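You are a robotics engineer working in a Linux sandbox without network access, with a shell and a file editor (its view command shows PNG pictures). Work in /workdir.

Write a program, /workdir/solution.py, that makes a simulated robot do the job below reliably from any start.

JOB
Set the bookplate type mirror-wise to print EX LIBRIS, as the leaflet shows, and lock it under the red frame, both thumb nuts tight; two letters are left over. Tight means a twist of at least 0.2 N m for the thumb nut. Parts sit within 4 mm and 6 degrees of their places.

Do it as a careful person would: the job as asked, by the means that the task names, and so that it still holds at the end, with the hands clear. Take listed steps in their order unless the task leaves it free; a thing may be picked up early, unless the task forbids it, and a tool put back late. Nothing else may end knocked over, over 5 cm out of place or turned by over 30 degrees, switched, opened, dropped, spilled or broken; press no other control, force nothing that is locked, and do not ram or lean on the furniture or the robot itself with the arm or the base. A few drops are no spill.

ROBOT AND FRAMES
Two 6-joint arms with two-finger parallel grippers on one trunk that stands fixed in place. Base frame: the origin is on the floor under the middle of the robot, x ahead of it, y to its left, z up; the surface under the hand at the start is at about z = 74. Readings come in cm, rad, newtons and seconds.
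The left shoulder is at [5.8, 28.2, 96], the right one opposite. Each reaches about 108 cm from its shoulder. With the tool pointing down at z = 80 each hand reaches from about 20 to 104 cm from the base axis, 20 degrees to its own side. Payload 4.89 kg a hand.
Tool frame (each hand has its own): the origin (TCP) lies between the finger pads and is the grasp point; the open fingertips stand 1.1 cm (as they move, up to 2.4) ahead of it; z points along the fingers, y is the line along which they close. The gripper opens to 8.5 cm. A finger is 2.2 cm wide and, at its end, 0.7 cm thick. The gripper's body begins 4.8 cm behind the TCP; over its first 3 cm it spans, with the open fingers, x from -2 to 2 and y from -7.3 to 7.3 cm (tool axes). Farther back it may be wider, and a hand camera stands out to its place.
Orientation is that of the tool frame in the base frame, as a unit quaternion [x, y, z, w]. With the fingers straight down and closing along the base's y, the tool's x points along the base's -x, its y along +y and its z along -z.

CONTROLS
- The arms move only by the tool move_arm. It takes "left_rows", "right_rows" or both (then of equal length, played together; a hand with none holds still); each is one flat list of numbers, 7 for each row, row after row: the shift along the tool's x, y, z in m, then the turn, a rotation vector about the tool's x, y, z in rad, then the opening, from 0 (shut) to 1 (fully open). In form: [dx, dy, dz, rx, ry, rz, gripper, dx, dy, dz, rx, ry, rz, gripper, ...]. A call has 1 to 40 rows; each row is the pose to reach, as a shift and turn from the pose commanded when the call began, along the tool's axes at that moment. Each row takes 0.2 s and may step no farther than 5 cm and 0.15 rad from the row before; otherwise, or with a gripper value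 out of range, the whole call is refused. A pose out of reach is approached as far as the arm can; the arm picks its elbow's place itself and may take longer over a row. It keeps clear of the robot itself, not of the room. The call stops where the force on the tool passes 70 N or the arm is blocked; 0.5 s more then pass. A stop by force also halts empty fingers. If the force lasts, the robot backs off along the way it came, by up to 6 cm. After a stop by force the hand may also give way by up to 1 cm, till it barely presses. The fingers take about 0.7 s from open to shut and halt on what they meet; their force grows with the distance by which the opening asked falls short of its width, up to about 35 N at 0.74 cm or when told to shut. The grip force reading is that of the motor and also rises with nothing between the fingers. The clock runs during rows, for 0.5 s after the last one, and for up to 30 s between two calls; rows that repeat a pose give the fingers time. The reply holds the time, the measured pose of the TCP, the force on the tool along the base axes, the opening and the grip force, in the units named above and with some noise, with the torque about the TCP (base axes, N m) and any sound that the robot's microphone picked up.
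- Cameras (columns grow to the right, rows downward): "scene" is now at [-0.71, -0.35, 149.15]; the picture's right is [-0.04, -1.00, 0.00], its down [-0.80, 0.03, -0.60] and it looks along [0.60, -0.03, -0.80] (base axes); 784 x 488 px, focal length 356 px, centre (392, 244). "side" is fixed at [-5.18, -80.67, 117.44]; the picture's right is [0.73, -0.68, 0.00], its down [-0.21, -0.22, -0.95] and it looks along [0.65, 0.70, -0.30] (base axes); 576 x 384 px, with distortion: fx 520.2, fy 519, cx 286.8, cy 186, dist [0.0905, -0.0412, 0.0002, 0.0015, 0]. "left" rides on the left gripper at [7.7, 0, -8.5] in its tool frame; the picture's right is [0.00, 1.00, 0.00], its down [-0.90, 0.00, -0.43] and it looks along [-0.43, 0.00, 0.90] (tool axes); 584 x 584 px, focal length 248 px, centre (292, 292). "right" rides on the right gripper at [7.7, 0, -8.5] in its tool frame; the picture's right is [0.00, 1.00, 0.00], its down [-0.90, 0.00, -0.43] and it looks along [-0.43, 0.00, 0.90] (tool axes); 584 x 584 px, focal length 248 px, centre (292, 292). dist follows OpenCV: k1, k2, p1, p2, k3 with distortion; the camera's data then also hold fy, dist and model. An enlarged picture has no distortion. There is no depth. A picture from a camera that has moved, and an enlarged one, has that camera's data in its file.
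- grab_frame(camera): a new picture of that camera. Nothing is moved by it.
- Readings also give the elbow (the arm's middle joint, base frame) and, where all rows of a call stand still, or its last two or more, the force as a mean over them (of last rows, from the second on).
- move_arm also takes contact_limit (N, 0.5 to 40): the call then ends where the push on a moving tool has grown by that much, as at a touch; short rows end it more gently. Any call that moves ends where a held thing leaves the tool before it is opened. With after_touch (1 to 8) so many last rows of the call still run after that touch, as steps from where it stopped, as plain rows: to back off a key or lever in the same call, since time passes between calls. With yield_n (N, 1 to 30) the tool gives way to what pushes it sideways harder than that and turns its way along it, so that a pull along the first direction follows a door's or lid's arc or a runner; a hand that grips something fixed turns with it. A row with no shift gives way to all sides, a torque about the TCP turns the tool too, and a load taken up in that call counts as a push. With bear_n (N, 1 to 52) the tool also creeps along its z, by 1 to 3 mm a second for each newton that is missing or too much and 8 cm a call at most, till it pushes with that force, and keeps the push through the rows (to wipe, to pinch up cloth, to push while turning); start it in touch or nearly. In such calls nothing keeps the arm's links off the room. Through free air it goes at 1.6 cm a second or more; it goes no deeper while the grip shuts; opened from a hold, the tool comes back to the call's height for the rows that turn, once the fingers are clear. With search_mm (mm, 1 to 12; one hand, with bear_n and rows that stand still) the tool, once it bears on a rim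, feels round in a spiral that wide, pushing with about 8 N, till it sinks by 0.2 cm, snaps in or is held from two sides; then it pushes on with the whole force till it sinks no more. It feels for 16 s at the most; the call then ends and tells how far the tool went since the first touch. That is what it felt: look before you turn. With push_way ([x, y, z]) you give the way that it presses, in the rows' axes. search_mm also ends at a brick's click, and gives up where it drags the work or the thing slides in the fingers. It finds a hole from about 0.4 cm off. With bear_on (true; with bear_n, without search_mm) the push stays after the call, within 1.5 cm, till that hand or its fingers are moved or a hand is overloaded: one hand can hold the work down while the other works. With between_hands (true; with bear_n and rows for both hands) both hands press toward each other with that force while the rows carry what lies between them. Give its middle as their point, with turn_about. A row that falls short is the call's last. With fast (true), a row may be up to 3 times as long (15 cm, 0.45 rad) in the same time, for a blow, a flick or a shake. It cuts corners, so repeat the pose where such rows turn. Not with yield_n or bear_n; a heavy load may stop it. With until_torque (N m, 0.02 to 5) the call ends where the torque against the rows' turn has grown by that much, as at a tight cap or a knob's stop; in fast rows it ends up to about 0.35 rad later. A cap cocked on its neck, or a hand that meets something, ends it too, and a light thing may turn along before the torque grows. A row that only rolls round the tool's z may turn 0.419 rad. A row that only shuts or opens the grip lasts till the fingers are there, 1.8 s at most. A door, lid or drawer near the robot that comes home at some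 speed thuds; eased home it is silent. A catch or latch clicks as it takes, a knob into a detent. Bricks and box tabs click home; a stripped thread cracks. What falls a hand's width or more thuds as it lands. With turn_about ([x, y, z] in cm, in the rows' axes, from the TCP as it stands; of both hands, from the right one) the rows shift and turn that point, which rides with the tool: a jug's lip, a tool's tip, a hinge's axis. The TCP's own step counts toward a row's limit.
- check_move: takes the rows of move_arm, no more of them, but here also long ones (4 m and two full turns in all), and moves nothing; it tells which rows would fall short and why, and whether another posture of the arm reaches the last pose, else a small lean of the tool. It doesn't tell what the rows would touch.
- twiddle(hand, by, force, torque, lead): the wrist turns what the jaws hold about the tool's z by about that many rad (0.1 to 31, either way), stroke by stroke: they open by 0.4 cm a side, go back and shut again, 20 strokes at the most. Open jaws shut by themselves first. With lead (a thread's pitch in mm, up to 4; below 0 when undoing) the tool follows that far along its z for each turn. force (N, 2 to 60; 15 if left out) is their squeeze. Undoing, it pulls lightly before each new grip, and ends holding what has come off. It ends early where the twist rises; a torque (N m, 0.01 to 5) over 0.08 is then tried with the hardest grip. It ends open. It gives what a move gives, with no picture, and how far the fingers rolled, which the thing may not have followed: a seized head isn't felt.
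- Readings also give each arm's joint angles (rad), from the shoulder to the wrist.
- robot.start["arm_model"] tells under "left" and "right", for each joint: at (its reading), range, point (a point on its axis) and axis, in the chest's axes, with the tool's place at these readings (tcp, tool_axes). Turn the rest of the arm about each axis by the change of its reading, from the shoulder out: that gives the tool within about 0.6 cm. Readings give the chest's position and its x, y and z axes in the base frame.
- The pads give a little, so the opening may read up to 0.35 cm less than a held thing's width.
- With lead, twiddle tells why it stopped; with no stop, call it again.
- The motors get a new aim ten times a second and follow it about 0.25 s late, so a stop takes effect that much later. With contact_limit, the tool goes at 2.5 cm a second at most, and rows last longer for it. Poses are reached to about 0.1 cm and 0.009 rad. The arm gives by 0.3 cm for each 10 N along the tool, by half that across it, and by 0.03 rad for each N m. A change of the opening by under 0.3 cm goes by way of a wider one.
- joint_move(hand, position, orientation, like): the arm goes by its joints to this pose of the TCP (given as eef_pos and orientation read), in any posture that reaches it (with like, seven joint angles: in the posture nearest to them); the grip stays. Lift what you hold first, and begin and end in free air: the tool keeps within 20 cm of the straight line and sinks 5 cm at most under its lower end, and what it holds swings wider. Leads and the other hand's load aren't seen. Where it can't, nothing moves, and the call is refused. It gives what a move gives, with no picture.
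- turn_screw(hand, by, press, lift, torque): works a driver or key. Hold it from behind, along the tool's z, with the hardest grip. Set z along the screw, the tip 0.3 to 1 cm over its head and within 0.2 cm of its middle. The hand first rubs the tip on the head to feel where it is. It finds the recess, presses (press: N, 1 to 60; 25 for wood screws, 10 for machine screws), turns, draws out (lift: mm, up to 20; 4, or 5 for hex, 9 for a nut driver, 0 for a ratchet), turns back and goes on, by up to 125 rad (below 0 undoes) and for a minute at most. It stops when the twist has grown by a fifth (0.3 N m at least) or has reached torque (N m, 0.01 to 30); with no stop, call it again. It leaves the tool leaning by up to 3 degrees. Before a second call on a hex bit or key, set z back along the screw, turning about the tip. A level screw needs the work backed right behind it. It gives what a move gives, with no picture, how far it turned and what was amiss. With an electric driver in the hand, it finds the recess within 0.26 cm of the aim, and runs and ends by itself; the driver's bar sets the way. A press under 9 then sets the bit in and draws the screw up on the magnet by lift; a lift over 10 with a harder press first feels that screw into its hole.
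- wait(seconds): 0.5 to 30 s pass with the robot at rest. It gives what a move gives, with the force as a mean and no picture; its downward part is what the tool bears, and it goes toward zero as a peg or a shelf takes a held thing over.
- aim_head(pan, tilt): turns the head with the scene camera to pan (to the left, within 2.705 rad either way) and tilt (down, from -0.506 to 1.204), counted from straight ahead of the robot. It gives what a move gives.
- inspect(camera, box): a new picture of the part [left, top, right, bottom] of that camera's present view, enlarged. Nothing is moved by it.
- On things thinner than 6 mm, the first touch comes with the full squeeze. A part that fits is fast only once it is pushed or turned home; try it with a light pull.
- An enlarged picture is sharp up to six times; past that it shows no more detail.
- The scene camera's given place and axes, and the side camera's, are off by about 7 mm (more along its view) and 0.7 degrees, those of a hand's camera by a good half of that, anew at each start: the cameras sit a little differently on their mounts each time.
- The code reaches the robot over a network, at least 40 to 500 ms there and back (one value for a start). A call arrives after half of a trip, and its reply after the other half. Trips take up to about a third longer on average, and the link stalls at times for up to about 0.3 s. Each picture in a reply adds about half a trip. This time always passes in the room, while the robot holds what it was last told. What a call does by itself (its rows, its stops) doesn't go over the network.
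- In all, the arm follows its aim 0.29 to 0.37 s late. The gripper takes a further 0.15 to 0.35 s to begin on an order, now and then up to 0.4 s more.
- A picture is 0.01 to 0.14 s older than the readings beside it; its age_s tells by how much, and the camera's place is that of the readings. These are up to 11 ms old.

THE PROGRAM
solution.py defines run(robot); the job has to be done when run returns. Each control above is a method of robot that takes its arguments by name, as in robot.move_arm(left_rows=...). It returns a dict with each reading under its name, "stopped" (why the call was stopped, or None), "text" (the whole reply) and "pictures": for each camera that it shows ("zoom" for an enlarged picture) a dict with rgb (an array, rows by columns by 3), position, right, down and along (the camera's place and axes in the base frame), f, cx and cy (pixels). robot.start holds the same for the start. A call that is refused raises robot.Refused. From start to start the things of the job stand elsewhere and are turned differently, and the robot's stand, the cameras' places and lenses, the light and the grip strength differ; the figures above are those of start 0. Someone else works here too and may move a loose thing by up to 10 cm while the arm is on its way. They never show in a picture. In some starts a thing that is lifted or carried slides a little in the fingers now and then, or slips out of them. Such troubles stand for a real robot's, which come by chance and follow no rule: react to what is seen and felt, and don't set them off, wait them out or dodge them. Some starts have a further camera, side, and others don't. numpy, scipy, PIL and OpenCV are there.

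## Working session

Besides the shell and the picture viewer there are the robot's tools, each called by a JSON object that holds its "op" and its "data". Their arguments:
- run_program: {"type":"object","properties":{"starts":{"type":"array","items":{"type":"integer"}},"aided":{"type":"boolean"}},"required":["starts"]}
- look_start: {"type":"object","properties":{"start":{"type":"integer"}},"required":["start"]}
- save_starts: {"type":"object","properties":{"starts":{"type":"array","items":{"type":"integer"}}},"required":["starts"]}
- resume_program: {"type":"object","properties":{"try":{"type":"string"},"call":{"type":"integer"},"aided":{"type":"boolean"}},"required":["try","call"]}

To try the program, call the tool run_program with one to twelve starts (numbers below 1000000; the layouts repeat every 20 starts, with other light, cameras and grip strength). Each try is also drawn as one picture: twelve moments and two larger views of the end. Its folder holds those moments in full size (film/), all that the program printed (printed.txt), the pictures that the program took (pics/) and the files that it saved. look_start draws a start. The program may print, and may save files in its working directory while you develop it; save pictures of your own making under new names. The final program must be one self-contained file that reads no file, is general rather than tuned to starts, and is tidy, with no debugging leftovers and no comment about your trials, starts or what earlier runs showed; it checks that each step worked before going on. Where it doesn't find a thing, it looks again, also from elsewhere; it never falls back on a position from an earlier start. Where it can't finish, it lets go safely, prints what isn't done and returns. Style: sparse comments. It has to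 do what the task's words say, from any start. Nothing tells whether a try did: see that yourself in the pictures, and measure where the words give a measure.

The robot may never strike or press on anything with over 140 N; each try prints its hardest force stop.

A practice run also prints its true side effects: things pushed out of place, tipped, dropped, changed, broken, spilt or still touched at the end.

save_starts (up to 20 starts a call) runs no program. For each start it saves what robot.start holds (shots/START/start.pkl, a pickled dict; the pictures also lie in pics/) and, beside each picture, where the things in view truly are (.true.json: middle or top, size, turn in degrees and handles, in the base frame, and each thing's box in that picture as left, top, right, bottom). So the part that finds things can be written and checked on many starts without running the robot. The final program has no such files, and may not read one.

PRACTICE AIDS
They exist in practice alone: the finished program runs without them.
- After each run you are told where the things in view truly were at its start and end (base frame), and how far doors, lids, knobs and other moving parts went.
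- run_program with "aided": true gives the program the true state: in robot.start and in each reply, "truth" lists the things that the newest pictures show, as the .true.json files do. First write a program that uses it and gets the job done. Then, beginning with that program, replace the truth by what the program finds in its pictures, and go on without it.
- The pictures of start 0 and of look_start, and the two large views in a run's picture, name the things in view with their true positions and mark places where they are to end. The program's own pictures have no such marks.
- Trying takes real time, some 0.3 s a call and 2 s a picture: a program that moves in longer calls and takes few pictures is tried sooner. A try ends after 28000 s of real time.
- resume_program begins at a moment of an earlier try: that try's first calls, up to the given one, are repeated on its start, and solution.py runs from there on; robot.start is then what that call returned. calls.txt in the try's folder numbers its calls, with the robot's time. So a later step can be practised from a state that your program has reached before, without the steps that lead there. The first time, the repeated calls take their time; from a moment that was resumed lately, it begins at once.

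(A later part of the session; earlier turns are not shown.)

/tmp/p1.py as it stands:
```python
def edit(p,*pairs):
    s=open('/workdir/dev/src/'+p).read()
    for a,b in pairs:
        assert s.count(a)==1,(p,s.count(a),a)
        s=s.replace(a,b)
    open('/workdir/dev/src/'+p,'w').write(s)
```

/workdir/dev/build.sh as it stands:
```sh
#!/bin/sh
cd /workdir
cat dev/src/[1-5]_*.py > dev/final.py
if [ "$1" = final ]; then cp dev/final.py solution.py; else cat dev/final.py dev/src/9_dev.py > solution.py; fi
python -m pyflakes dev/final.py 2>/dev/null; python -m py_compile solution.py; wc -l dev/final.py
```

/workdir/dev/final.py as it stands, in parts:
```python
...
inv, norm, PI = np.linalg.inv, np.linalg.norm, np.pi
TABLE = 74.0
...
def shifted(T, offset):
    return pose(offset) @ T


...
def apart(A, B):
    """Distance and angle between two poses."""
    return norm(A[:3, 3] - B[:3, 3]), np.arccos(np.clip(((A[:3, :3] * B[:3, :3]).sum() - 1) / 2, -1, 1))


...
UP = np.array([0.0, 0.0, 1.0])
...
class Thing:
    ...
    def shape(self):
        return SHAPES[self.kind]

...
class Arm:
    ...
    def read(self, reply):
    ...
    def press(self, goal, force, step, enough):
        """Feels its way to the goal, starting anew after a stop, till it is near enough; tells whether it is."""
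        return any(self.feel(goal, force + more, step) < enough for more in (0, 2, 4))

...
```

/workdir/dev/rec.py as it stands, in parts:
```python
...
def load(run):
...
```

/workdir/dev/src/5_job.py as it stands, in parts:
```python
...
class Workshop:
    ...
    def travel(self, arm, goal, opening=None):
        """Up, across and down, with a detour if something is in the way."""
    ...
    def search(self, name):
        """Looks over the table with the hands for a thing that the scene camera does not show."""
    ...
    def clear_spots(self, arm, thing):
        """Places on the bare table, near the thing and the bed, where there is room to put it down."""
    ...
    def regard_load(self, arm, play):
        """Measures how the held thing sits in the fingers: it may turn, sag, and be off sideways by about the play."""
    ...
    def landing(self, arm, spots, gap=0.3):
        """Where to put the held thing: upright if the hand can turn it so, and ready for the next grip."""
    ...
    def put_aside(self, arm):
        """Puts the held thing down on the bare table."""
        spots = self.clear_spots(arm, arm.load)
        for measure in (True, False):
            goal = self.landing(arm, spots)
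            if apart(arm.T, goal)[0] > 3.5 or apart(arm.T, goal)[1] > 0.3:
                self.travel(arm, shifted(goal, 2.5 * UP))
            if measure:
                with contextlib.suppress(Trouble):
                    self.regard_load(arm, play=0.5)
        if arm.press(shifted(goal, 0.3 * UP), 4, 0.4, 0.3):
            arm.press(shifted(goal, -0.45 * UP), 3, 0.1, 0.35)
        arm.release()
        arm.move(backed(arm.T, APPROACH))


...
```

```bash
cd /workdir; grep -h " nuts " runs/024_start1*/dev.txt | grep -o "[0-9]\.[0-9]\{3\}" | sort -n | sed -n '1p;$p'; for s in 112 113 114 115 116 117 118 119 120 121 122 123; do f=runs/024_start$s/dev.txt; echo $s aside $(grep -c "> put_aside" $f) give_way $(grep -c give_way $f) search $(grep -c "> search" $f) holds $(grep -c " hold " $f) spiral $(grep -c "move_arm None\|felt" $f) minq $(grep " exam" $f | awk '{print $4}' | sort -n | head -3 | tr '\n' ' ') holdq $(grep " hold " $f | grep -o " q[0-9.]*" | sort | head -2 | tr '\n' ' '); done; grep -v "align\|feel\|check_" runs/024_start123/dev.txt | cut -c1-170 | sed -n 1,175p
```

```text
3.666
3.969
112 aside 3 give_way 1 search 0 holds 14 spiral 0 minq -0.80 0.64 0.65 holdq q0.84 q0.89
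113 aside 1 give_way 0 search 0 holds 13 spiral 0 minq 0.68 0.81 0.83 holdq q0.75 q0.89
114 aside 2 give_way 0 search 0 holds 15 spiral 0 minq 0.70 0.71 0.72 holdq q0.86 q0.87
115 aside 0 give_way 3 search 0 holds 12 spiral 0 minq 0.82 0.82 0.83 holdq q0.82 q0.93
116 aside 1 give_way 0 search 0 holds 13 spiral 0 minq 0.83 0.84 0.85 holdq q0.85 q0.87
117 aside 0 give_way 0 search 0 holds 12 spiral 0 minq 0.84 0.84 0.86 holdq q0.87 q0.94
118 aside 4 give_way 3 search 0 holds 16 spiral 0 minq -0.89 0.79 0.84 holdq q0.83 q0.90
119 aside 1 give_way 0 search 0 holds 13 spiral 0 minq 0.74 0.84 0.85 holdq q0.91 q0.93
120 aside 1 give_way 1 search 0 holds 14 spiral 0 minq -0.89 0.73 0.77 holdq q0.88 q0.88
121 aside 2 give_way 0 search 0 holds 14 spiral 0 minq 0.69 0.83 0.83 holdq q0.86 q0.87
122 aside 0 give_way 0 search 0 holds 12 spiral 0 minq 0.77 0.77 0.78 holdq q0.78 q0.87
123 aside 13 give_way 0 search 1 holds 24 spiral 0 minq 0.65 0.67 0.69 holdq q0.55 q0.57
   0   > survey #0
  41    cal left [-0.38  0.48  0.28] [ 0.16  0.12 -0.05] bed@[53.87 -5.1  76.55] tilt0 yaw-89.7 q0.00 
  76    cal right [0.33 0.13 0.29] [ 0.05 -0.3   0.35] bed@[53.88 -5.09 76.55] tilt0 yaw-89.7 q0.00 
  76  found bed(53,-5,0|0.00) frame(66,-31,0|0.94) board(61,26,0|0.81) rest(63,-32,0|0.76) R(60,10,89|0.89) I(63,8,0|0.88) X(80,31,0|0.88) P(65,31,0|0.83) L(53,39,90|0.93
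  76  > set_block #39
 112   exam1 #42 0.90 E@[53.   16.89 75.44] tilt0 yaw-18.3 q0.90 
 112   > pick #42 l E@[53.   16.89 75.44] tilt0 yaw-18.3 q0.90  
 118    exam2 #46 0.89 E@[52.99 16.89 75.54] tilt0 yaw-18.2 q0.89 
 133   hold #54 [ 0.01 -0.03 -0.12] [ 0.05 -0.32  0.05] w 2.62 q0.95 
 152  > set_block #67
 158   exam1 #70 0.93 X@[80.08 31.79 75.44] tilt0 yaw160.8 q0.93 
 158   > pick #70 l X@[80.08 31.79 75.44] tilt0 yaw160.8 q0.93  
 164    exam2 #74 0.91 X@[80.06 31.79 75.52] tilt0 yaw160.8 q0.91 
 175   hold #79 [ 0.13 -0.05 -0.12] [ 0.06 -0.24  0.1 ] w 2.62 q0.95 
 193  > set_block #92
 198   exam1 #94 0.95 *@[48.24 11.78 75.5 ] tilt0 yaw4.9 q0.95 
 198   > pick #94 l *@[48.24 11.78 75.5 ] tilt0 yaw4.9 q0.95  
 204    exam2 #98 0.90 *@[48.24 11.78 75.51] tilt0 yaw4.8 q0.90 
 219   hold #106 [ 0.02 -0.04 -0.4 ] [ 0.11  0.2  -0.02] w 2.62 q0.96 
 237  > set_block #119
 243   exam1 #121 0.96 L@[53.17 39.29 74.8 ] tilt89 yaw169.9 q0.96 
 243   > pick #121 l L@[53.17 39.29 74.8 ] tilt89 yaw169.9 q0.96  
 250    exam2 #125 0.82 L@[53.16 39.27 74.82] tilt91 yaw-16.8 q0.82 
 264    > put_aside #133 l
 272     hold #137 [-0.09  0.03 -0.41] [-0.07  1.74 -0.03] w 2.6 q0.94 
 280  > set_block #141
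 284   exam1 #143 0.94 L@[43.   20.01 75.44] tilt0 yaw157.7 q0.94 
 284   > pick #143 l L@[43.   20.01 75.44] tilt0 yaw157.7 q0.94  
 289    exam2 #147 0.93 L@[43.   20.02 75.46] tilt0 yaw157.5 q0.93 
 306   hold #156 [-0.12  0.05 -0.19] [-0.05  0.76 -0.01] w 2.58 q0.95 
 324  > set_block #169
 330   exam1 #171 0.90 I@[63.15  8.45 75.44] tilt0 yaw54.0 q0.90 
 330   > pick #171 l I@[63.15  8.45 75.44] tilt0 yaw54.0 q0.90  
 336    exam2 #175 0.88 I@[63.13  8.45 75.54] tilt0 yaw53.7 q0.90 
 346    > put_aside #181 l
 350     STOP move_arm stopped in row 14 (left hand): the held thing left the tool; the commanded pose is now the measured one
 350  TROUBLE a part slipped out of the fingers
 350   > survey #182
 356  found bed(53,-5,0|0.93) frame(66,-31,0|0.94) board(61,27,0|0.81) rest(63,-32,0|0.76) R(60,10,89|0.89) P(65,31,0|0.83) B(70,8,0|0.86) F(58,29,0|0.87) I(73,30,0|0.85)
 356  > review_line #191
 375  > set_block #195
 380   exam1 #197 0.92 I@[73.02 30.42 75.44] tilt0 yaw51.7 q0.92 
 380   > pick #197 l I@[73.02 30.42 75.44] tilt0 yaw51.7 q0.92  
 385    exam2 #201 0.87 I@[73.05 30.37 75.55] tilt0 yaw51.9 q0.88 
 402   hold #210 [-0.02 -0.04 -0.05] [ 0.04 -1.09  0.06] w 2.6 q0.96 
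 420  > set_block #223
 428   exam1 #226 0.88 B@[70.32  8.14 75.44] tilt0 yaw63.5 q0.88 
 428   > pick #226 l B@[70.32  8.14 75.44] tilt0 yaw63.5 q0.88  
 434    exam2 #230 0.87 B@[70.32  8.13 75.47] tilt0 yaw63.6 q0.89 
 451   hold #239 [ 0.06 -0.04 -0.03] [ 0.1  -0.92  0.01] w 2.59 q0.94 
 470  > set_block #252
 474   exam1 #254 0.95 R@[60.22 10.62 75.03] tilt89 yaw44.4 q0.95 
 474   > pick #254 l R@[60.22 10.62 75.03] tilt89 yaw44.4 q0.95  
 483    exam2 #258 0.91 X@[60.2  10.63 75.02] tilt89 yaw86.5 q0.91 
 496    > put_aside #266 l
 505     hold #270 [ 0.06 -0.   -0.1 ] [ 0.03 -5.3   0.01] w 2.59 q0.85 
 519  > set_block #276
 522   exam1 #278 0.95 R@[40.54 14.84 75.02] tilt89 yaw137.2 q0.95 
 522   > pick #278 l R@[40.54 14.84 75.02] tilt89 yaw137.2 q0.95  
 529    exam2 #282 0.95 R@[40.55 14.84 74.96] tilt90 yaw117.8 q0.95 
 539    > put_aside #288 l
 547     hold #292 [ 0.11  0.02 -0.  ] [-0.02 -3.97 -0.  ] w 2.59 q0.94 
 561  > set_block #298
 564   exam1 #300 0.95 R@[40.38 14.91 75.  ] tilt89 yaw169.8 q0.95 
 564   > pick #300 l R@[40.38 14.91 75.  ] tilt89 yaw169.8 q0.95  
 571    exam2 #304 0.94 X@[40.39 14.91 74.91] tilt90 yaw126.8 q0.94 
 579    > put_aside #308 l
 587     hold #312 [ 0.15  0.02 -0.05] [-0.13 -4.44  0.01] w 2.56 q0.95 
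 601  > set_block #318
 604   exam1 #320 0.96 R@[40.61 15.07 75.01] tilt89 yaw168.1 q0.96 
 604   > pick #320 l R@[40.61 15.07 75.01] tilt89 yaw168.1 q0.96  
 611    exam2 #324 0.93 R@[40.62 15.02 74.93] tilt90 yaw101.5 q0.94 
 621    > put_aside #330 l
 629     hold #334 [0.17 0.02 0.03] [-0.11 -3.31 -0.  ] w 2.62 q0.89 
 644  > set_block #341
 647   exam1 #343 0.95 R@[40.62 14.94 75.02] tilt89 yaw147.0 q0.95 
 647   > pick #343 l R@[40.62 14.94 75.02] tilt89 yaw147.0 q0.95  
 654    exam2 #347 0.95 R@[40.63 14.93 74.96] tilt90 yaw97.4 q0.95 
 660    > put_aside #349 l
 668     hold #353 [ 0.12  0.02 -0.11] [-0.08 -4.53  0.01] w 2.62 q0.95 
 681  > set_block #359
 685   exam1 #361 0.96 R@[40.63 15.03 75.01] tilt89 yaw-18.5 q0.96 
 685   > pick #361 l R@[40.63 15.03 75.01] tilt89 yaw-18.5 q0.96  
 692    exam2 #365 0.94 X@[40.62 15.01 74.97] tilt89 yaw-44.9 q0.94 
 702    > put_aside #371 l
 709     hold #375 [-0.12 -0.03 -0.02] [0.13 3.92 0.01] w 2.63 q0.93 
 723  > set_block #381
 726   exam1 #383 0.96 R@[40.41 15.04 75.02] tilt89 yaw-26.8 q0.96 
 726   > pick #383 l R@[40.41 15.04 75.02] tilt89 yaw-26.8 q0.96  
 734    exam2 #387 0.94 X@[40.42 15.03 74.94] tilt89 yaw-42.3 q0.94 
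 744    > put_aside #393 l
 752     hold #397 [-0.03 -0.03 -0.03] [ 0.21  2.62 -0.02] w 2.6 q0.93 
 763  > set_block #403
 768   exam1 #405 0.89 R@[40.41 15.01 75.44] tilt0 yaw-156.8 q0.89 
 768   > pick #405 l R@[40.41 15.01 75.44] tilt0 yaw-156.8 q0.89  
 774    exam2 #409 0.87 R@[40.41 14.99 75.5 ] tilt0 yaw-156.7 q0.90 
 788   hold #417 [-0.08  0.04 -0.01] [-0.04 -0.07  0.03] w 2.62 q0.92 
 806  > set_block #430
 813   exam1 #433 0.96 I@[46.14 -0.59 75.24] tilt90 yaw39.1 q0.96 
 813   > pick #433 l I@[46.14 -0.59 75.24] tilt90 yaw39.1 q0.96  
 820    exam2 #437 0.88 I@[46.13 -0.59 75.34] tilt90 yaw39.2 q0.88 
 831    > put_aside #443 l
 839     hold #447 [-0.03  0.04 -0.06] [ 3.43 -0.01  0.02] w 1.2 q0.90 
 854  > set_block #454
 857   exam1 #456 0.95 I@[38.08 -0.08 75.29] tilt90 yaw45.0 q0.95 
 857   > pick #456 l I@[38.08 -0.08 75.29] tilt90 yaw45.0 q0.95  
 863    exam2 #459 0.88 I@[38.06 -0.09 75.29] tilt90 yaw44.7 q0.88 
 873    > put_aside #465 l
 880     hold #469 [-0.03  0.1   0.12] [-6.11 -0.    0.03] w 1.19 q0.61 
 890  > set_block #475
 896   exam1 #477 0.83 I@[38.15 -0.02 75.44] tilt0 yaw44.8 q0.83 
 896   > pick #477 l I@[38.15 -0.02 75.44] tilt0 yaw44.8 q0.83  
 902    exam2 #481 0.82 I@[38.14 -0.02 75.54] tilt0 yaw44.6 q0.89 
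 915   hold #486 [ 0.   -0.05  0.1 ] [ 0.08 -1.27  0.02] w 2.59 q0.96 
 932  > set_block #497
 934   exam1 #499 0.91 S@[54.01 10.17 75.44] tilt0 yaw102.5 q0.91 
 934   > pick #499 l S@[54.01 10.17 75.44] tilt0 yaw102.5 q0.91  
 940    exam2 #503 0.87 S@[53.99 10.17 75.49] tilt0 yaw103.0 q0.87 
 952   hold #510 [-0.01 -0.04 -0.02] [ 0.12 -0.55 -0.03] w 2.57 q0.93 
 967  > review_line #520
 979  > lay_frame #525
 986   exam1 #528 0.92 frame@[ 66.61 -31.44  76.98] tilt1 yaw-86.9 q0.92 
 986   > pick #528 r frame@[ 66.61 -31.44  76.98] tilt1 yaw-86.9 q0.92  
 991    exam2 #532 0.93 frame@[ 66.63 -32.04  76.54] tilt2 yaw-86.9 q0.96 
1006   STOP move_arm stopped in row 8 (right hand): the held thing left the tool; the commanded pose is now the measured one
1006  TROUBLE a part slipped out of the fingers
1006   > survey #541
1010  found bed(53,-5,0|0.96) frame(66,-31,0|0.94) board(61,27,0|0.81) rest(63,-32,0|0.76) P(65,31,0|0.83) F(58,29,0|0.87) nut(62,-5,0|0.91) nut(51,-43,0|0.85) front 25.0
1010  > review_line #549
1025  > lay_frame #552
1030   exam1 #554 0.95 frame@[ 66.52 -32.12  77.05] tilt1 yaw-86.9 q0.95 
1030   > pick #554 r frame@[ 66.52 -32.12  77.05] tilt1 yaw-86.9 q0.95  
1036    exam2 #558 0.94 frame@[ 66.53 -32.06  76.52] tilt1 yaw-86.9 q0.96 
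1058   hold #570 [ 0.15  0.01 -0.37] [0.01 1.36 0.07] w 4.97 q0.97 
1071  > review_line #578
1076  > start_nut #581
1079   exam1 #583 0.90 nut@[62.81 -5.05 74.76] tilt0 yaw-10.8 q0.90 
1079   > pick #583 r nut@[62.81 -5.05 74.76] tilt0 yaw-10.8 q0.90  
1085    exam2 #587 0.88 nut@[62.84 -5.06 74.72] tilt0 yaw-1.8 q0.89 
1096   STOP move_arm stopped in row 9 (right hand): the held thing left the tool; the commanded pose is now the measured one
1096  TROUBLE a part slipped out of the fingers
1096   > survey #594
1102  found forme(53,-5,0|0.89) board(61,27,0|0.81) rest(63,-32,0|0.76) P(65,31,0|0.83) F(58,29,0|0.87) nut(51,-43,0|0.85) front 25.0 back 89.9
1102  > review_line #603
1118  > start_nut #606
1123   exam1 #608 0.92 nut@[ 51.19 -43.84  74.76] tilt0 yaw5.1 q0.92 
1123   > pick #608 r nut@[ 51.19 -43.84  74.76] tilt0 yaw5.1 q0.92  
1129    exam2 #612 0.90 nut@[ 51.21 -43.84  74.72] tilt0 yaw6.3 q0.90 
1142   STOP move_arm stopped in row 15 (right hand): the held thing left the tool; the commanded pose is now the measured one
1142  TROUBLE a part slipped out of the fingers
1142   > survey #619
1147  found forme(53,-5,0|0.90) board(61,27,0|0.81) rest(63,-32,0|0.76) P(65,31,0|0.83) F(58,29,0|0.87) nut(53,-25,0|0.85) front 25.0 back 89.9
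1147  > review_line #627
1162  > start_nut #630
1167   exam1 #632 0.90 nut@[ 53.11 -25.06  74.76] tilt0 yaw5.1 q0.90 
1167   > pick #632 r nut@[ 53.11 -25.06  74.76] tilt0 yaw5.1 q0.90  
1172    exam2 #636 0.87 nut@[ 53.13 -25.06  74.73] tilt0 yaw7.0 q0.87 
1185   hold #645 [ 0.15 -0.01 -0.14] [ 0.02 -0.78 -0.02] w 2.61 q0.93 
1199   > tighten_nut #656
1270    twiddle None 18.675 [[53.95, -14.99, 80.74]] 2.702 
1338    twiddle None 15.708 [[53.84, -15.05, 80.81]] 2.69 
1376    twiddle the twist at the wrist rose to the torque asked for 3.543 [[53.85, -15.0, 80.83]] 0.206 
1379  nuts {9.9: np.float64(3.83626268605785)}
1379  > start_nut #674
1379   > search #674 a thumb nut
1399  > start_nut #684
1412   exam1 #688 0.71 nut@[ 59.02 -12.09  75.39] tilt90 yaw3.9 q0.71 
1417   exam2 #690 0.72 nut@[ 59.02 -12.06  75.27] tilt90 yaw15.8 q0.86 
1417   > pick #690 r nut@[ 59.02 -12.06  75.27] tilt90 yaw15.8 q0.86  
1424    exam3 #693 0.71 nut@[ 59.02 -12.06  75.3 ] tilt90 yaw6.3 q0.71 
1435    > put_aside #699 r
1440     hold #702 [ 0.12 -0.01  0.1 ] [-0.   -0.74 -0.  ] w 2.6 q0.57 
1448  > start_nut #706
1450   exam1 #708 0.65 nut@[37.97 -7.46 75.39] tilt90 yaw19.6 q0.65 
1455   exam2 #710 0.69 nut@[37.95 -7.43 75.18] tilt90 yaw29.2 q0.84 
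```

```bash
cd /workdir; python - <<'E'
exec(open('/tmp/p1.py').read())
edit('5_job.py',('''        spots = self.clear_spots(arm, arm.load)
        for measure in (True, False):
            goal = self.landing(arm, spots)
            if apart(arm.T, goal)[0] > 3.5 or apart(arm.T, goal)[1] > 0.3:
                self.travel(arm, shifted(goal, 2.5 * UP))
            if measure:
                with contextlib.suppress(Trouble):
                    self.regard_load(arm, play=0.5)
        if arm.press(shifted(goal, 0.3 * UP), 4, 0.4, 0.3):
            arm.press(shifted(goal, -0.45 * UP), 3, 0.1, 0.35)
''','''        spots, planned_hold = self.clear_spots(arm, arm.load), arm.hold

        def approach():
            T = self.landing(arm, spots)
            if np.greater(apart(arm.T, T), (3.5, 0.3)).any():
                self.travel(arm, shifted(T, 2.5 * UP))
            return T

        goal = approach()
        with contextlib.suppress(Trouble):
            self.regard_load(arm, play=0.5)
        if apart(planned_hold, arm.hold)[1] * arm.load.shape.radius > 0.25:
            goal = approach()
        goal = shifted(goal, UP * (TABLE - Thing(arm.load.kind, goal @ arm.hold).bottom))
        if arm.press(shifted(goal, 0.6 * UP), 4, 0.4, 0.3):
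            arm.press(shifted(goal, -0.15 * UP), 3, 0.1, 0.35)
'''))
E
dev/build.sh; export OMP_NUM_THREADS=1 OPENBLAS_NUM_THREADS=1; sed -n 1,30p dev/fake.py; (python dev/fake.py 103 > /tmp/f103.txt 2>&1 &) ; python dev/fake.py 118 > /tmp/f118.txt 2>&1; sleep 20; tail -n 5 /tmp/f103.txt /tmp/f118.txt
```

```text
1643 dev/final.py
import sys,os,json,glob,pickle,time
os.makedirs('/tmp/fake/%s'%sys.argv[1],exist_ok=True); os.chdir('/tmp/fake/%s'%sys.argv[1])
exec(open('/workdir/dev/final.py').read()+open('/workdir/dev/src/9_dev.py').read())
LET={'letter %s block'%c.lower():c for c in 'EXLIBRSFP'}; LET['star block']='*'; LET['thumb nut']='nut'
COL=np.array([(160,160,160),(150,122,88),(35,35,37),(200,160,50),(150,40,36),(95,68,50),(60,62,70),(200,200,200),(170,170,170)],np.uint8)
class Fake:
    class Refused(Exception): pass
    def __init__(s,seed):
        lay=seed%20; rng=s.rng=np.random.default_rng(seed); S=pickle.load(open(f'/workdir/shots/{lay}/start.pkl','rb')); T={}
        for f in sorted(glob.glob(f'/workdir/shots/{lay}/pics/*.true.json')):
            j=json.load(open(f))
            for t in (j if isinstance(j,list) else j['things']): T[(t['name'],tuple(np.round(t['centre'],0)))]=t
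        s.scene=S['pictures']['scene']; c=Camera(); table_map(c,[s.scene],3); lf=find_leaflet(view_of(c,s.scene)); s.th=[lf]; s.small=[]
        for t in T.values():
            p=np.array(t['centre']); R=spin(np.radians(t['yaw']))
            if t['name'] in LET:
                if t['tilt']>60 or rng.random()<float(os.environ.get('LIE',0)) and p[2]<75.6 and LET[t['name']] not in 'FP':
                    R=spin(rng.uniform(0,7))@([ON_SIDE,inv(ON_SIDE),ON_END,inv(ON_END),DOWN][rng.integers(5)])
                    s.small.append(resting(LET[t['name']],R,p,TABLE))
                else: s.small.append(resting(LET[t['name']],R,p,round((t['foot_top_z'][0]-74)/.8)*.8+74))
            elif t['name']=='type bed': s.bed=Thing('bed',shifted(R,[*p[:2],74]))
            elif t['name']=='type board': s.th.append(Thing('board',shifted(R,[*p[:2],74])))
            elif t['name']=='locking frame':
                if R[0,1]<0: R=R@spin(PI)
                s.frame=Thing('frame',shifted(R,[*p[:2],76])); s.th.append(Thing('rest',s.frame.T@pose((0,-3,-2))))
        s.th.append(s.bed); s.small.append(s.frame)
        have=''.join(t.kind for t in s.small if len(t.kind)==1)
        for l in WIDTH:
            if have.count(l)<(2 if l=='I' else 1): s.small.append(resting(l,spin(1),np.array([44,30+rng.uniform(0,9)]),TABLE))
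        if sum(t.kind=='nut' for t in s.small)<2: s.small.append(resting('nut',spin(1),np.array([44,-25]),TABLE))
==> /tmp/f103.txt <==
seed 103
The forme is set and locked.
t 903.1999999999995 real 84

==> /tmp/f118.txt <==
seed 118
The forme is set and locked.
t 870.1999999999995 real 79
```

```bash
cd /workdir; for s in 112 114 118 121; do echo == $s; grep -A4 "> put_aside" runs/024_start$s/dev.txt | grep -v "align\|check_\|^--" | cut -c1-130; done; grep -B3 -A12 "give_way" runs/024_start118/dev.txt | cut -c1-150 | head -50
```

```text
== 112
 184    > put_aside #78 l
 192     hold #82 [ 0.14  0.   -0.07] [-0.01 -1.6   0.02] w 2.61 q0.91 
 195     feel4 short 0.07 [-0.02  0.05  0.07] F [-0.5, -0.3, 0.0] 
 198     feel3 short 0.11 [-0.05 -0.07  0.12] F [0.1, 0.1, 0.9] stop
 201  > set_block #86
 621    > put_aside #309 l
 624     STOP move_arm stopped in row 9 (left hand): the held thing left the tool; the commanded pose is now the measured one
 624  TROUBLE a part slipped out of the fingers
 624   > survey #310
 630  found bed(58,-1,0|0.93) frame(73,-36,0|0.94) board(71,21,0|0.80) rest(70,-36,0|0.77) P(74,26,0|0.83) F(68,24,0|0.84) nut(84,
 725    > put_aside #356 l
 734     hold #360 [-0.12 -0.   -0.08] [0.09 1.56 0.  ] w 2.6 q0.91 
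 738     feel4 short 0.06 [-0.08 -0.02  0.06] F [0.6, 0.4, -0.5] 
 740     feel3 short 0.11 [0.14 0.09 0.13] F [-0.9, 0.2, 0.4] stop
 744  > set_block #364
== 114
 223    > put_aside #108 l
 229     hold #111 [0.4  0.   0.03] [  0.  -12.9  -0. ] w 2.61 q0.94 
 232     feel4 short 0.14 [ 0.1  -0.03  0.13] F [0.6, -0.4, -0.2] 
 234     feel3 short 0.42 [ 0.01 -0.06  0.42] F [-0.5, -0.1, 0.8] stop
 236     feel5 short 0.42 [ 0.01 -0.06  0.42] F [-0.1, 0.7, 0.8] stop
 258    > put_aside #127 l
 266     hold #131 [-0.19 -0.01  0.02] [-0.01  3.63  0.01] w 2.59 q0.87 
 269     feel4 short 0.04 [ 0.02 -0.06  0.04] F [0.2, 0.1, 0.1] 
 271     feel3 short 0.17 [-0.02 -0.06  0.17] F [0.1, -0.7, 2.6] 
 274  > set_block #135
== 118
 514    > put_aside #263 l
 520     hold #266 [0.08 0.02 0.01] [-0.02 -1.41 -0.02] w 2.6 q0.94 
 523     feel4 short 0.01 [-0.08 -0.12  0.02] F [0.7, 0.7, 0.0] 
 526     feel3 short 0.17 [0.05 0.11 0.2 ] F [0.2, 0.4, 0.3] stop
 528  > set_block #270
 548    > put_aside #282 l
 556     hold #286 [-0.02  0.02 -0.04] [-0.07  0.17  0.12] w 2.6 q0.91 
 559     feel4 short -0.08 [ 0.    0.04 -0.08] F [-0.4, 0.0, -0.5] 
 561     feel3 short 0.13 [-0.01  0.06  0.12] F [-1.2, 0.3, 1.6] stop
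 564  > set_block #290
 628    > put_aside #327 l
 634     hold #330 [ 0.   -0.66  0.16] [11.12 -0.01  0.  ] w 1.8 q0.95 
 644     feel4 short 0.16 [-0.03  0.02  0.16] F [-0.1, 0.5, -0.1] 
 646     feel3 short -0.09 [-0.01  0.03 -0.09] F [0.2, 0.3, -0.4] 
 649  > set_block #336
 674    > put_aside #349 l
 682     hold #353 [-0.02  0.14 -0.02] [2.29 0.03 0.03] w 1.81 q0.83 
 689     feel4 short 0.05 [-0.02 -0.14  0.05] F [0.6, -0.6, 0.2] 
 692     feel3 short 0.22 [-0.02 -0.05  0.21] F [-0.7, -0.2, 2.1] stop
 694  > set_block #359
== 121
 318    > put_aside #136 l
 327     hold #140 [ 0.01 -0.04  0.  ] [ 0.08 -0.5  -0.03] w 2.58 q0.95 
 330     feel4 short -0.15 [-0.02  0.03 -0.15] F [-0.3, 0.6, -0.4] 
 333     feel3 short 0.15 [ 0.04 -0.05  0.15] F [0.3, 0.2, 3.2] 
 336  > set_block #144
 524    > put_aside #237 l
 534     hold #241 [-0.28 -0.02  0.02] [ 0.05  2.22 -0.  ] w 2.61 q0.87 
 537     feel4 short -0.02 [-0.05 -0.01 -0.02] F [0.4, 0.0, -1.0] 
 540     feel3 short 0.26 [ 0.03 -0.02  0.26] F [-0.6, -0.5, 0.2] stop
 543  > set_block #245
 141   feel6 short 0.10 [ 0.15 -0.01  0.1 ] F [0.0, -1.0, 0.4] 
 146   align [-0.01 -0.05  0.08] 0.33
 149   feel12 short 0.45 [0.08 0.05 0.45] F [-0.2, 1.8, -0.4] stop
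 151   give_way [49.15  1.44 78.9 ] across 16.29 F -2.1 [-2.   1.5  7.8]
 155   feel5 short 0.29 [ 0.26  0.15 -0.  ] F [-0.2, 2.1, 3.7] stop
 159   check_bed #65 bed[-0.01 -0.    0.  ][-0.    0.   -0.01]|0.96
 159   check_line #66 E-0.02+0.02+0|0.84
 159  > set_block #66
 166   exam1 #69 0.86 X@[73.89 53.24 75.44] tilt0 yaw117.9 q0.86 
 166   > pick #69 l X@[73.89 53.24 75.44] tilt0 yaw117.9 q0.86  
 172    exam2 #73 0.86 X@[73.89 53.25 75.47] tilt0 yaw117.7 q0.91 
 176    feel5 short 0.05 [ 0.07 -0.04  0.05] F [-0.6, -0.5, -0.3] 
 181    align [-0.06  0.05  0.03] 0.25
 188   hold #81 [-0.07  0.03 -0.12] [-0.02 -0.59  0.07] w 2.6 q0.96 
 188   check_bed #82 bed[-0.03  0.05 -0.  ][-0.    0.   -0.05]|0.90
 193   feel6 short -0.09 [ 0.03 -0.08 -0.09] F [-0.6, 0.5, 0.5] 
--
 239   feel6 short 0.04 [0.09 0.1  0.05] F [0.2, 0.3, 0.8] 
 240   align [-0.01 -0.02 -0.07] 0.21
 242   feel12 short 0.48 [ 0.   -0.03  0.48] F [0.3, -0.2, 0.0] stop
 244   give_way [52.54  2.73 78.81] across 16.28 F -2.1 [-1.6  1.6  7.1]
 246   feel5 short 0.61 [0.56 0.24 0.02] F [-1.9, 0.3, 2.2] stop
 249   feel7 short 0.54 [0.5  0.19 0.03] F [-2.5, 1.3, 2.9] stop
 252   feel9 short 0.30 [0.27 0.13 0.02] F [-0.9, 1.4, 1.1] stop
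 256   check_bed #120 bed[ 0.01 -0.01  0.  ][0.   0.   0.02]|0.96
 256   check_line #121 E-0.00+0.03-0|0.90 X+0.01+0.02+0|0.92 *+0.01+0.03+0|0.92
 256  > set_block #121
 261   exam1 #123 0.93 L@[55.1  34.59 75.44] tilt0 yaw46.1 q0.93 
 261   > pick #123 l L@[55.1  34.59 75.44] tilt0 yaw46.1 q0.93  
 267    exam2 #127 0.91 L@[55.08 34.58 75.52] tilt0 yaw45.9 q0.91 
 271    feel5 short 0.00 [ 0.02 -0.02  0.  ] F [-0.2, 0.3, 0.2] 
 276    align [-0.04 -0.01 -0.03] 0.35
 286   hold #136 [ 0.13 -0.01  0.  ] [ 0.02 -0.94 -0.  ] w 2.58 q0.97 
--
 592   feel6 short -0.03 [ 0.1  -0.06 -0.03] F [0.4, -0.1, 0.4] 
 596   align [ 0.06 -0.06  0.01] 0.28
 599   feel12 short 0.43 [-0.02  0.06  0.43] F [-2.9, 2.9, 10.6] 
 600   give_way [60.34  5.76 78.65] across 16.25 F -1.2 [-1.4  0.8  7. ]
 605   feel5 short 0.23 [ 0.21  0.1  -0.  ] F [1.1, 0.0, 0.7] stop
 609   check_bed #317 bed[ 0.03 -0.01  0.  ][ 0.   -0.    0.02]|0.90
 609   check_line #318 X+0.06-0.01+0|0.92 *+0.06-0.01+0|0.93 L+0.05-0.02-0|0.91 I+0.04-0.01-0|0.89 B+0.03+0.01-0|0.84 R+0.03-0.02-0|0.89 I+0.03+0.02+0
 609  > set_block #318
 613   exam1 #320 0.94 B@[75.75 19.22 75.03] tilt174 yaw-80.7 q0.94 
 613   > pick #320 l B@[75.75 19.22 75.03] tilt174 yaw-80.7 q0.94  
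 620    exam2 #324 0.87 B@[75.74 19.24 75.04] tilt174 yaw-81.2 q0.87 
 625    feel5 short -0.15 [-0.    0.06 -0.17] F [-0.3, -0.9, 2.1] 
 626    align [-0.    0.   -0.07] 0.12
 628    > put_aside #327 l
 634     hold #330 [ 0.   -0.66  0.16] [11.12 -0.01  0.  ] w 1.8 q0.95 
 644     feel4 short 0.16 [-0.03  0.02  0.16] F [-0.1, 0.5, -0.1] 
```

```bash
cd /workdir; export OMP_NUM_THREADS=1; python - <<'E'
import pickle, glob, collections, re
import numpy as np
for d in sorted(glob.glob('runs/024_*')):
    st,R=pickle.load(open(d+'/rec.pkl','rb'))
    snd=[(round(r['t']),l[:70]) for n,k,r in R for l in r.get('text','').split('\n') if re.search('sound|heard|thud|crack|click',l)]
    F=max((np.linalg.norm(r[h+'_force']),r['t'],n) for n,k,r in R for h in('left','right') if h+'_force' in r)
    oor=[(round(r['t']),l[l.find('('):][:80]) for n,k,r in R for l in r.get('text','').split('\n') if 'out of reach' in l]
    print(d[-3:],snd,np.round(F[0],1),F[1:],oor[:3])
tw=[r['text'] for n,k,r in R if n=='twiddle'][-1]
print(tw)
E
```

```text
112 [] 8.1 (338.6, 'move_arm') []
113 [] 3.3 (528.8, 'move_arm') []
114 [] 7.1 (619.7, 'move_arm') []
115 [] 13.0 (214.1, 'move_arm') []
116 [] 6.4 (469.4, 'move_arm') []
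117 [] 5.2 (558.7, 'move_arm') []
118 [] 11.4 (598.7, 'move_arm') []
119 [] 5.1 (658.3, 'move_arm') []
120 [] 9.1 (448.6, 'move_arm') []
121 [] 4.9 (830.3, 'move_arm') []
122 [] 5.6 (558.5, 'move_arm') []
123 [] 4.9 (961.7, 'move_arm') []
t: 1703.2
left_eef_pos: [42.13, 55.97, 112.03]
left_orientation: [-0.001, 1.0, 0.001, 0.0]
left_force: [-0.3, -0.4, -0.2]
left_mean force: [-0.09, 0.04, 0.03]
left_moment: [0.0, -0.02, 0.02]
left_grip_width: 8.48
left_grasp_force: 0.0
left_joint angles: [-0.721, -0.307, 0.0, 1.885, 1.58, 1.573, -0.719]
left_elbow: [-3.15, 33.39, 136.54]
right_eef_pos: [53.72, 4.79, 80.86]
right_orientation: [-0.087, 0.996, -0.001, 0.0]
right_force: [0.5, 0.1, -0.4]
right_mean force: [0.14, 0.2, 0.04]
right_moment: [-0.01, -0.02, 0.0]
right_grip_width: 3.95
right_grasp_force: 0.1
right_joint angles: [0.574, 0.639, 0.0, 1.625, 2.264, 1.573, 0.4]
right_elbow: [27.07, -27.74, 130.1]
chest position: [0.0, -0.01, 96.0]
chest axes: [[1.0, 0.0, 0.0], [0.0, 1.0, 0.0], [0.0, 0.0, 1.0]]
head pan, tilt: [0.009, 0.859]
fingers rolled: 3.543
strokes: 4
stopped: the twist at the wrist rose to the torque asked for
```

```bash
cd /workdir; dev/build.sh final; cp -r dev/src /tmp/src_025; grep -n "#" solution.py | grep -v "^.*# ----"; grep -n "open(\|pickle\|truth\|print(" solution.py; awk 'length>125' solution.py | wc -l; md5sum solution.py
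```

```text
1643 dev/final.py
25:# Measures of the bed: heights above the table, distances from its middle.
192:# The forme is the bed with the frame on it.
935:        # The fingers are wider than a block and must not touch its neighbour in the line.
1503:        # A block that still pressed on its neighbour would lift it out.
1640:            print(f"Looking again: {trouble}")
1643:    print("Not done: " + "; ".join(job.left_to_do()) if job.left_to_do() else "The forme is set and locked.")
0
f5251086789bc83eb24519a9adbf7f5f  solution.py
```

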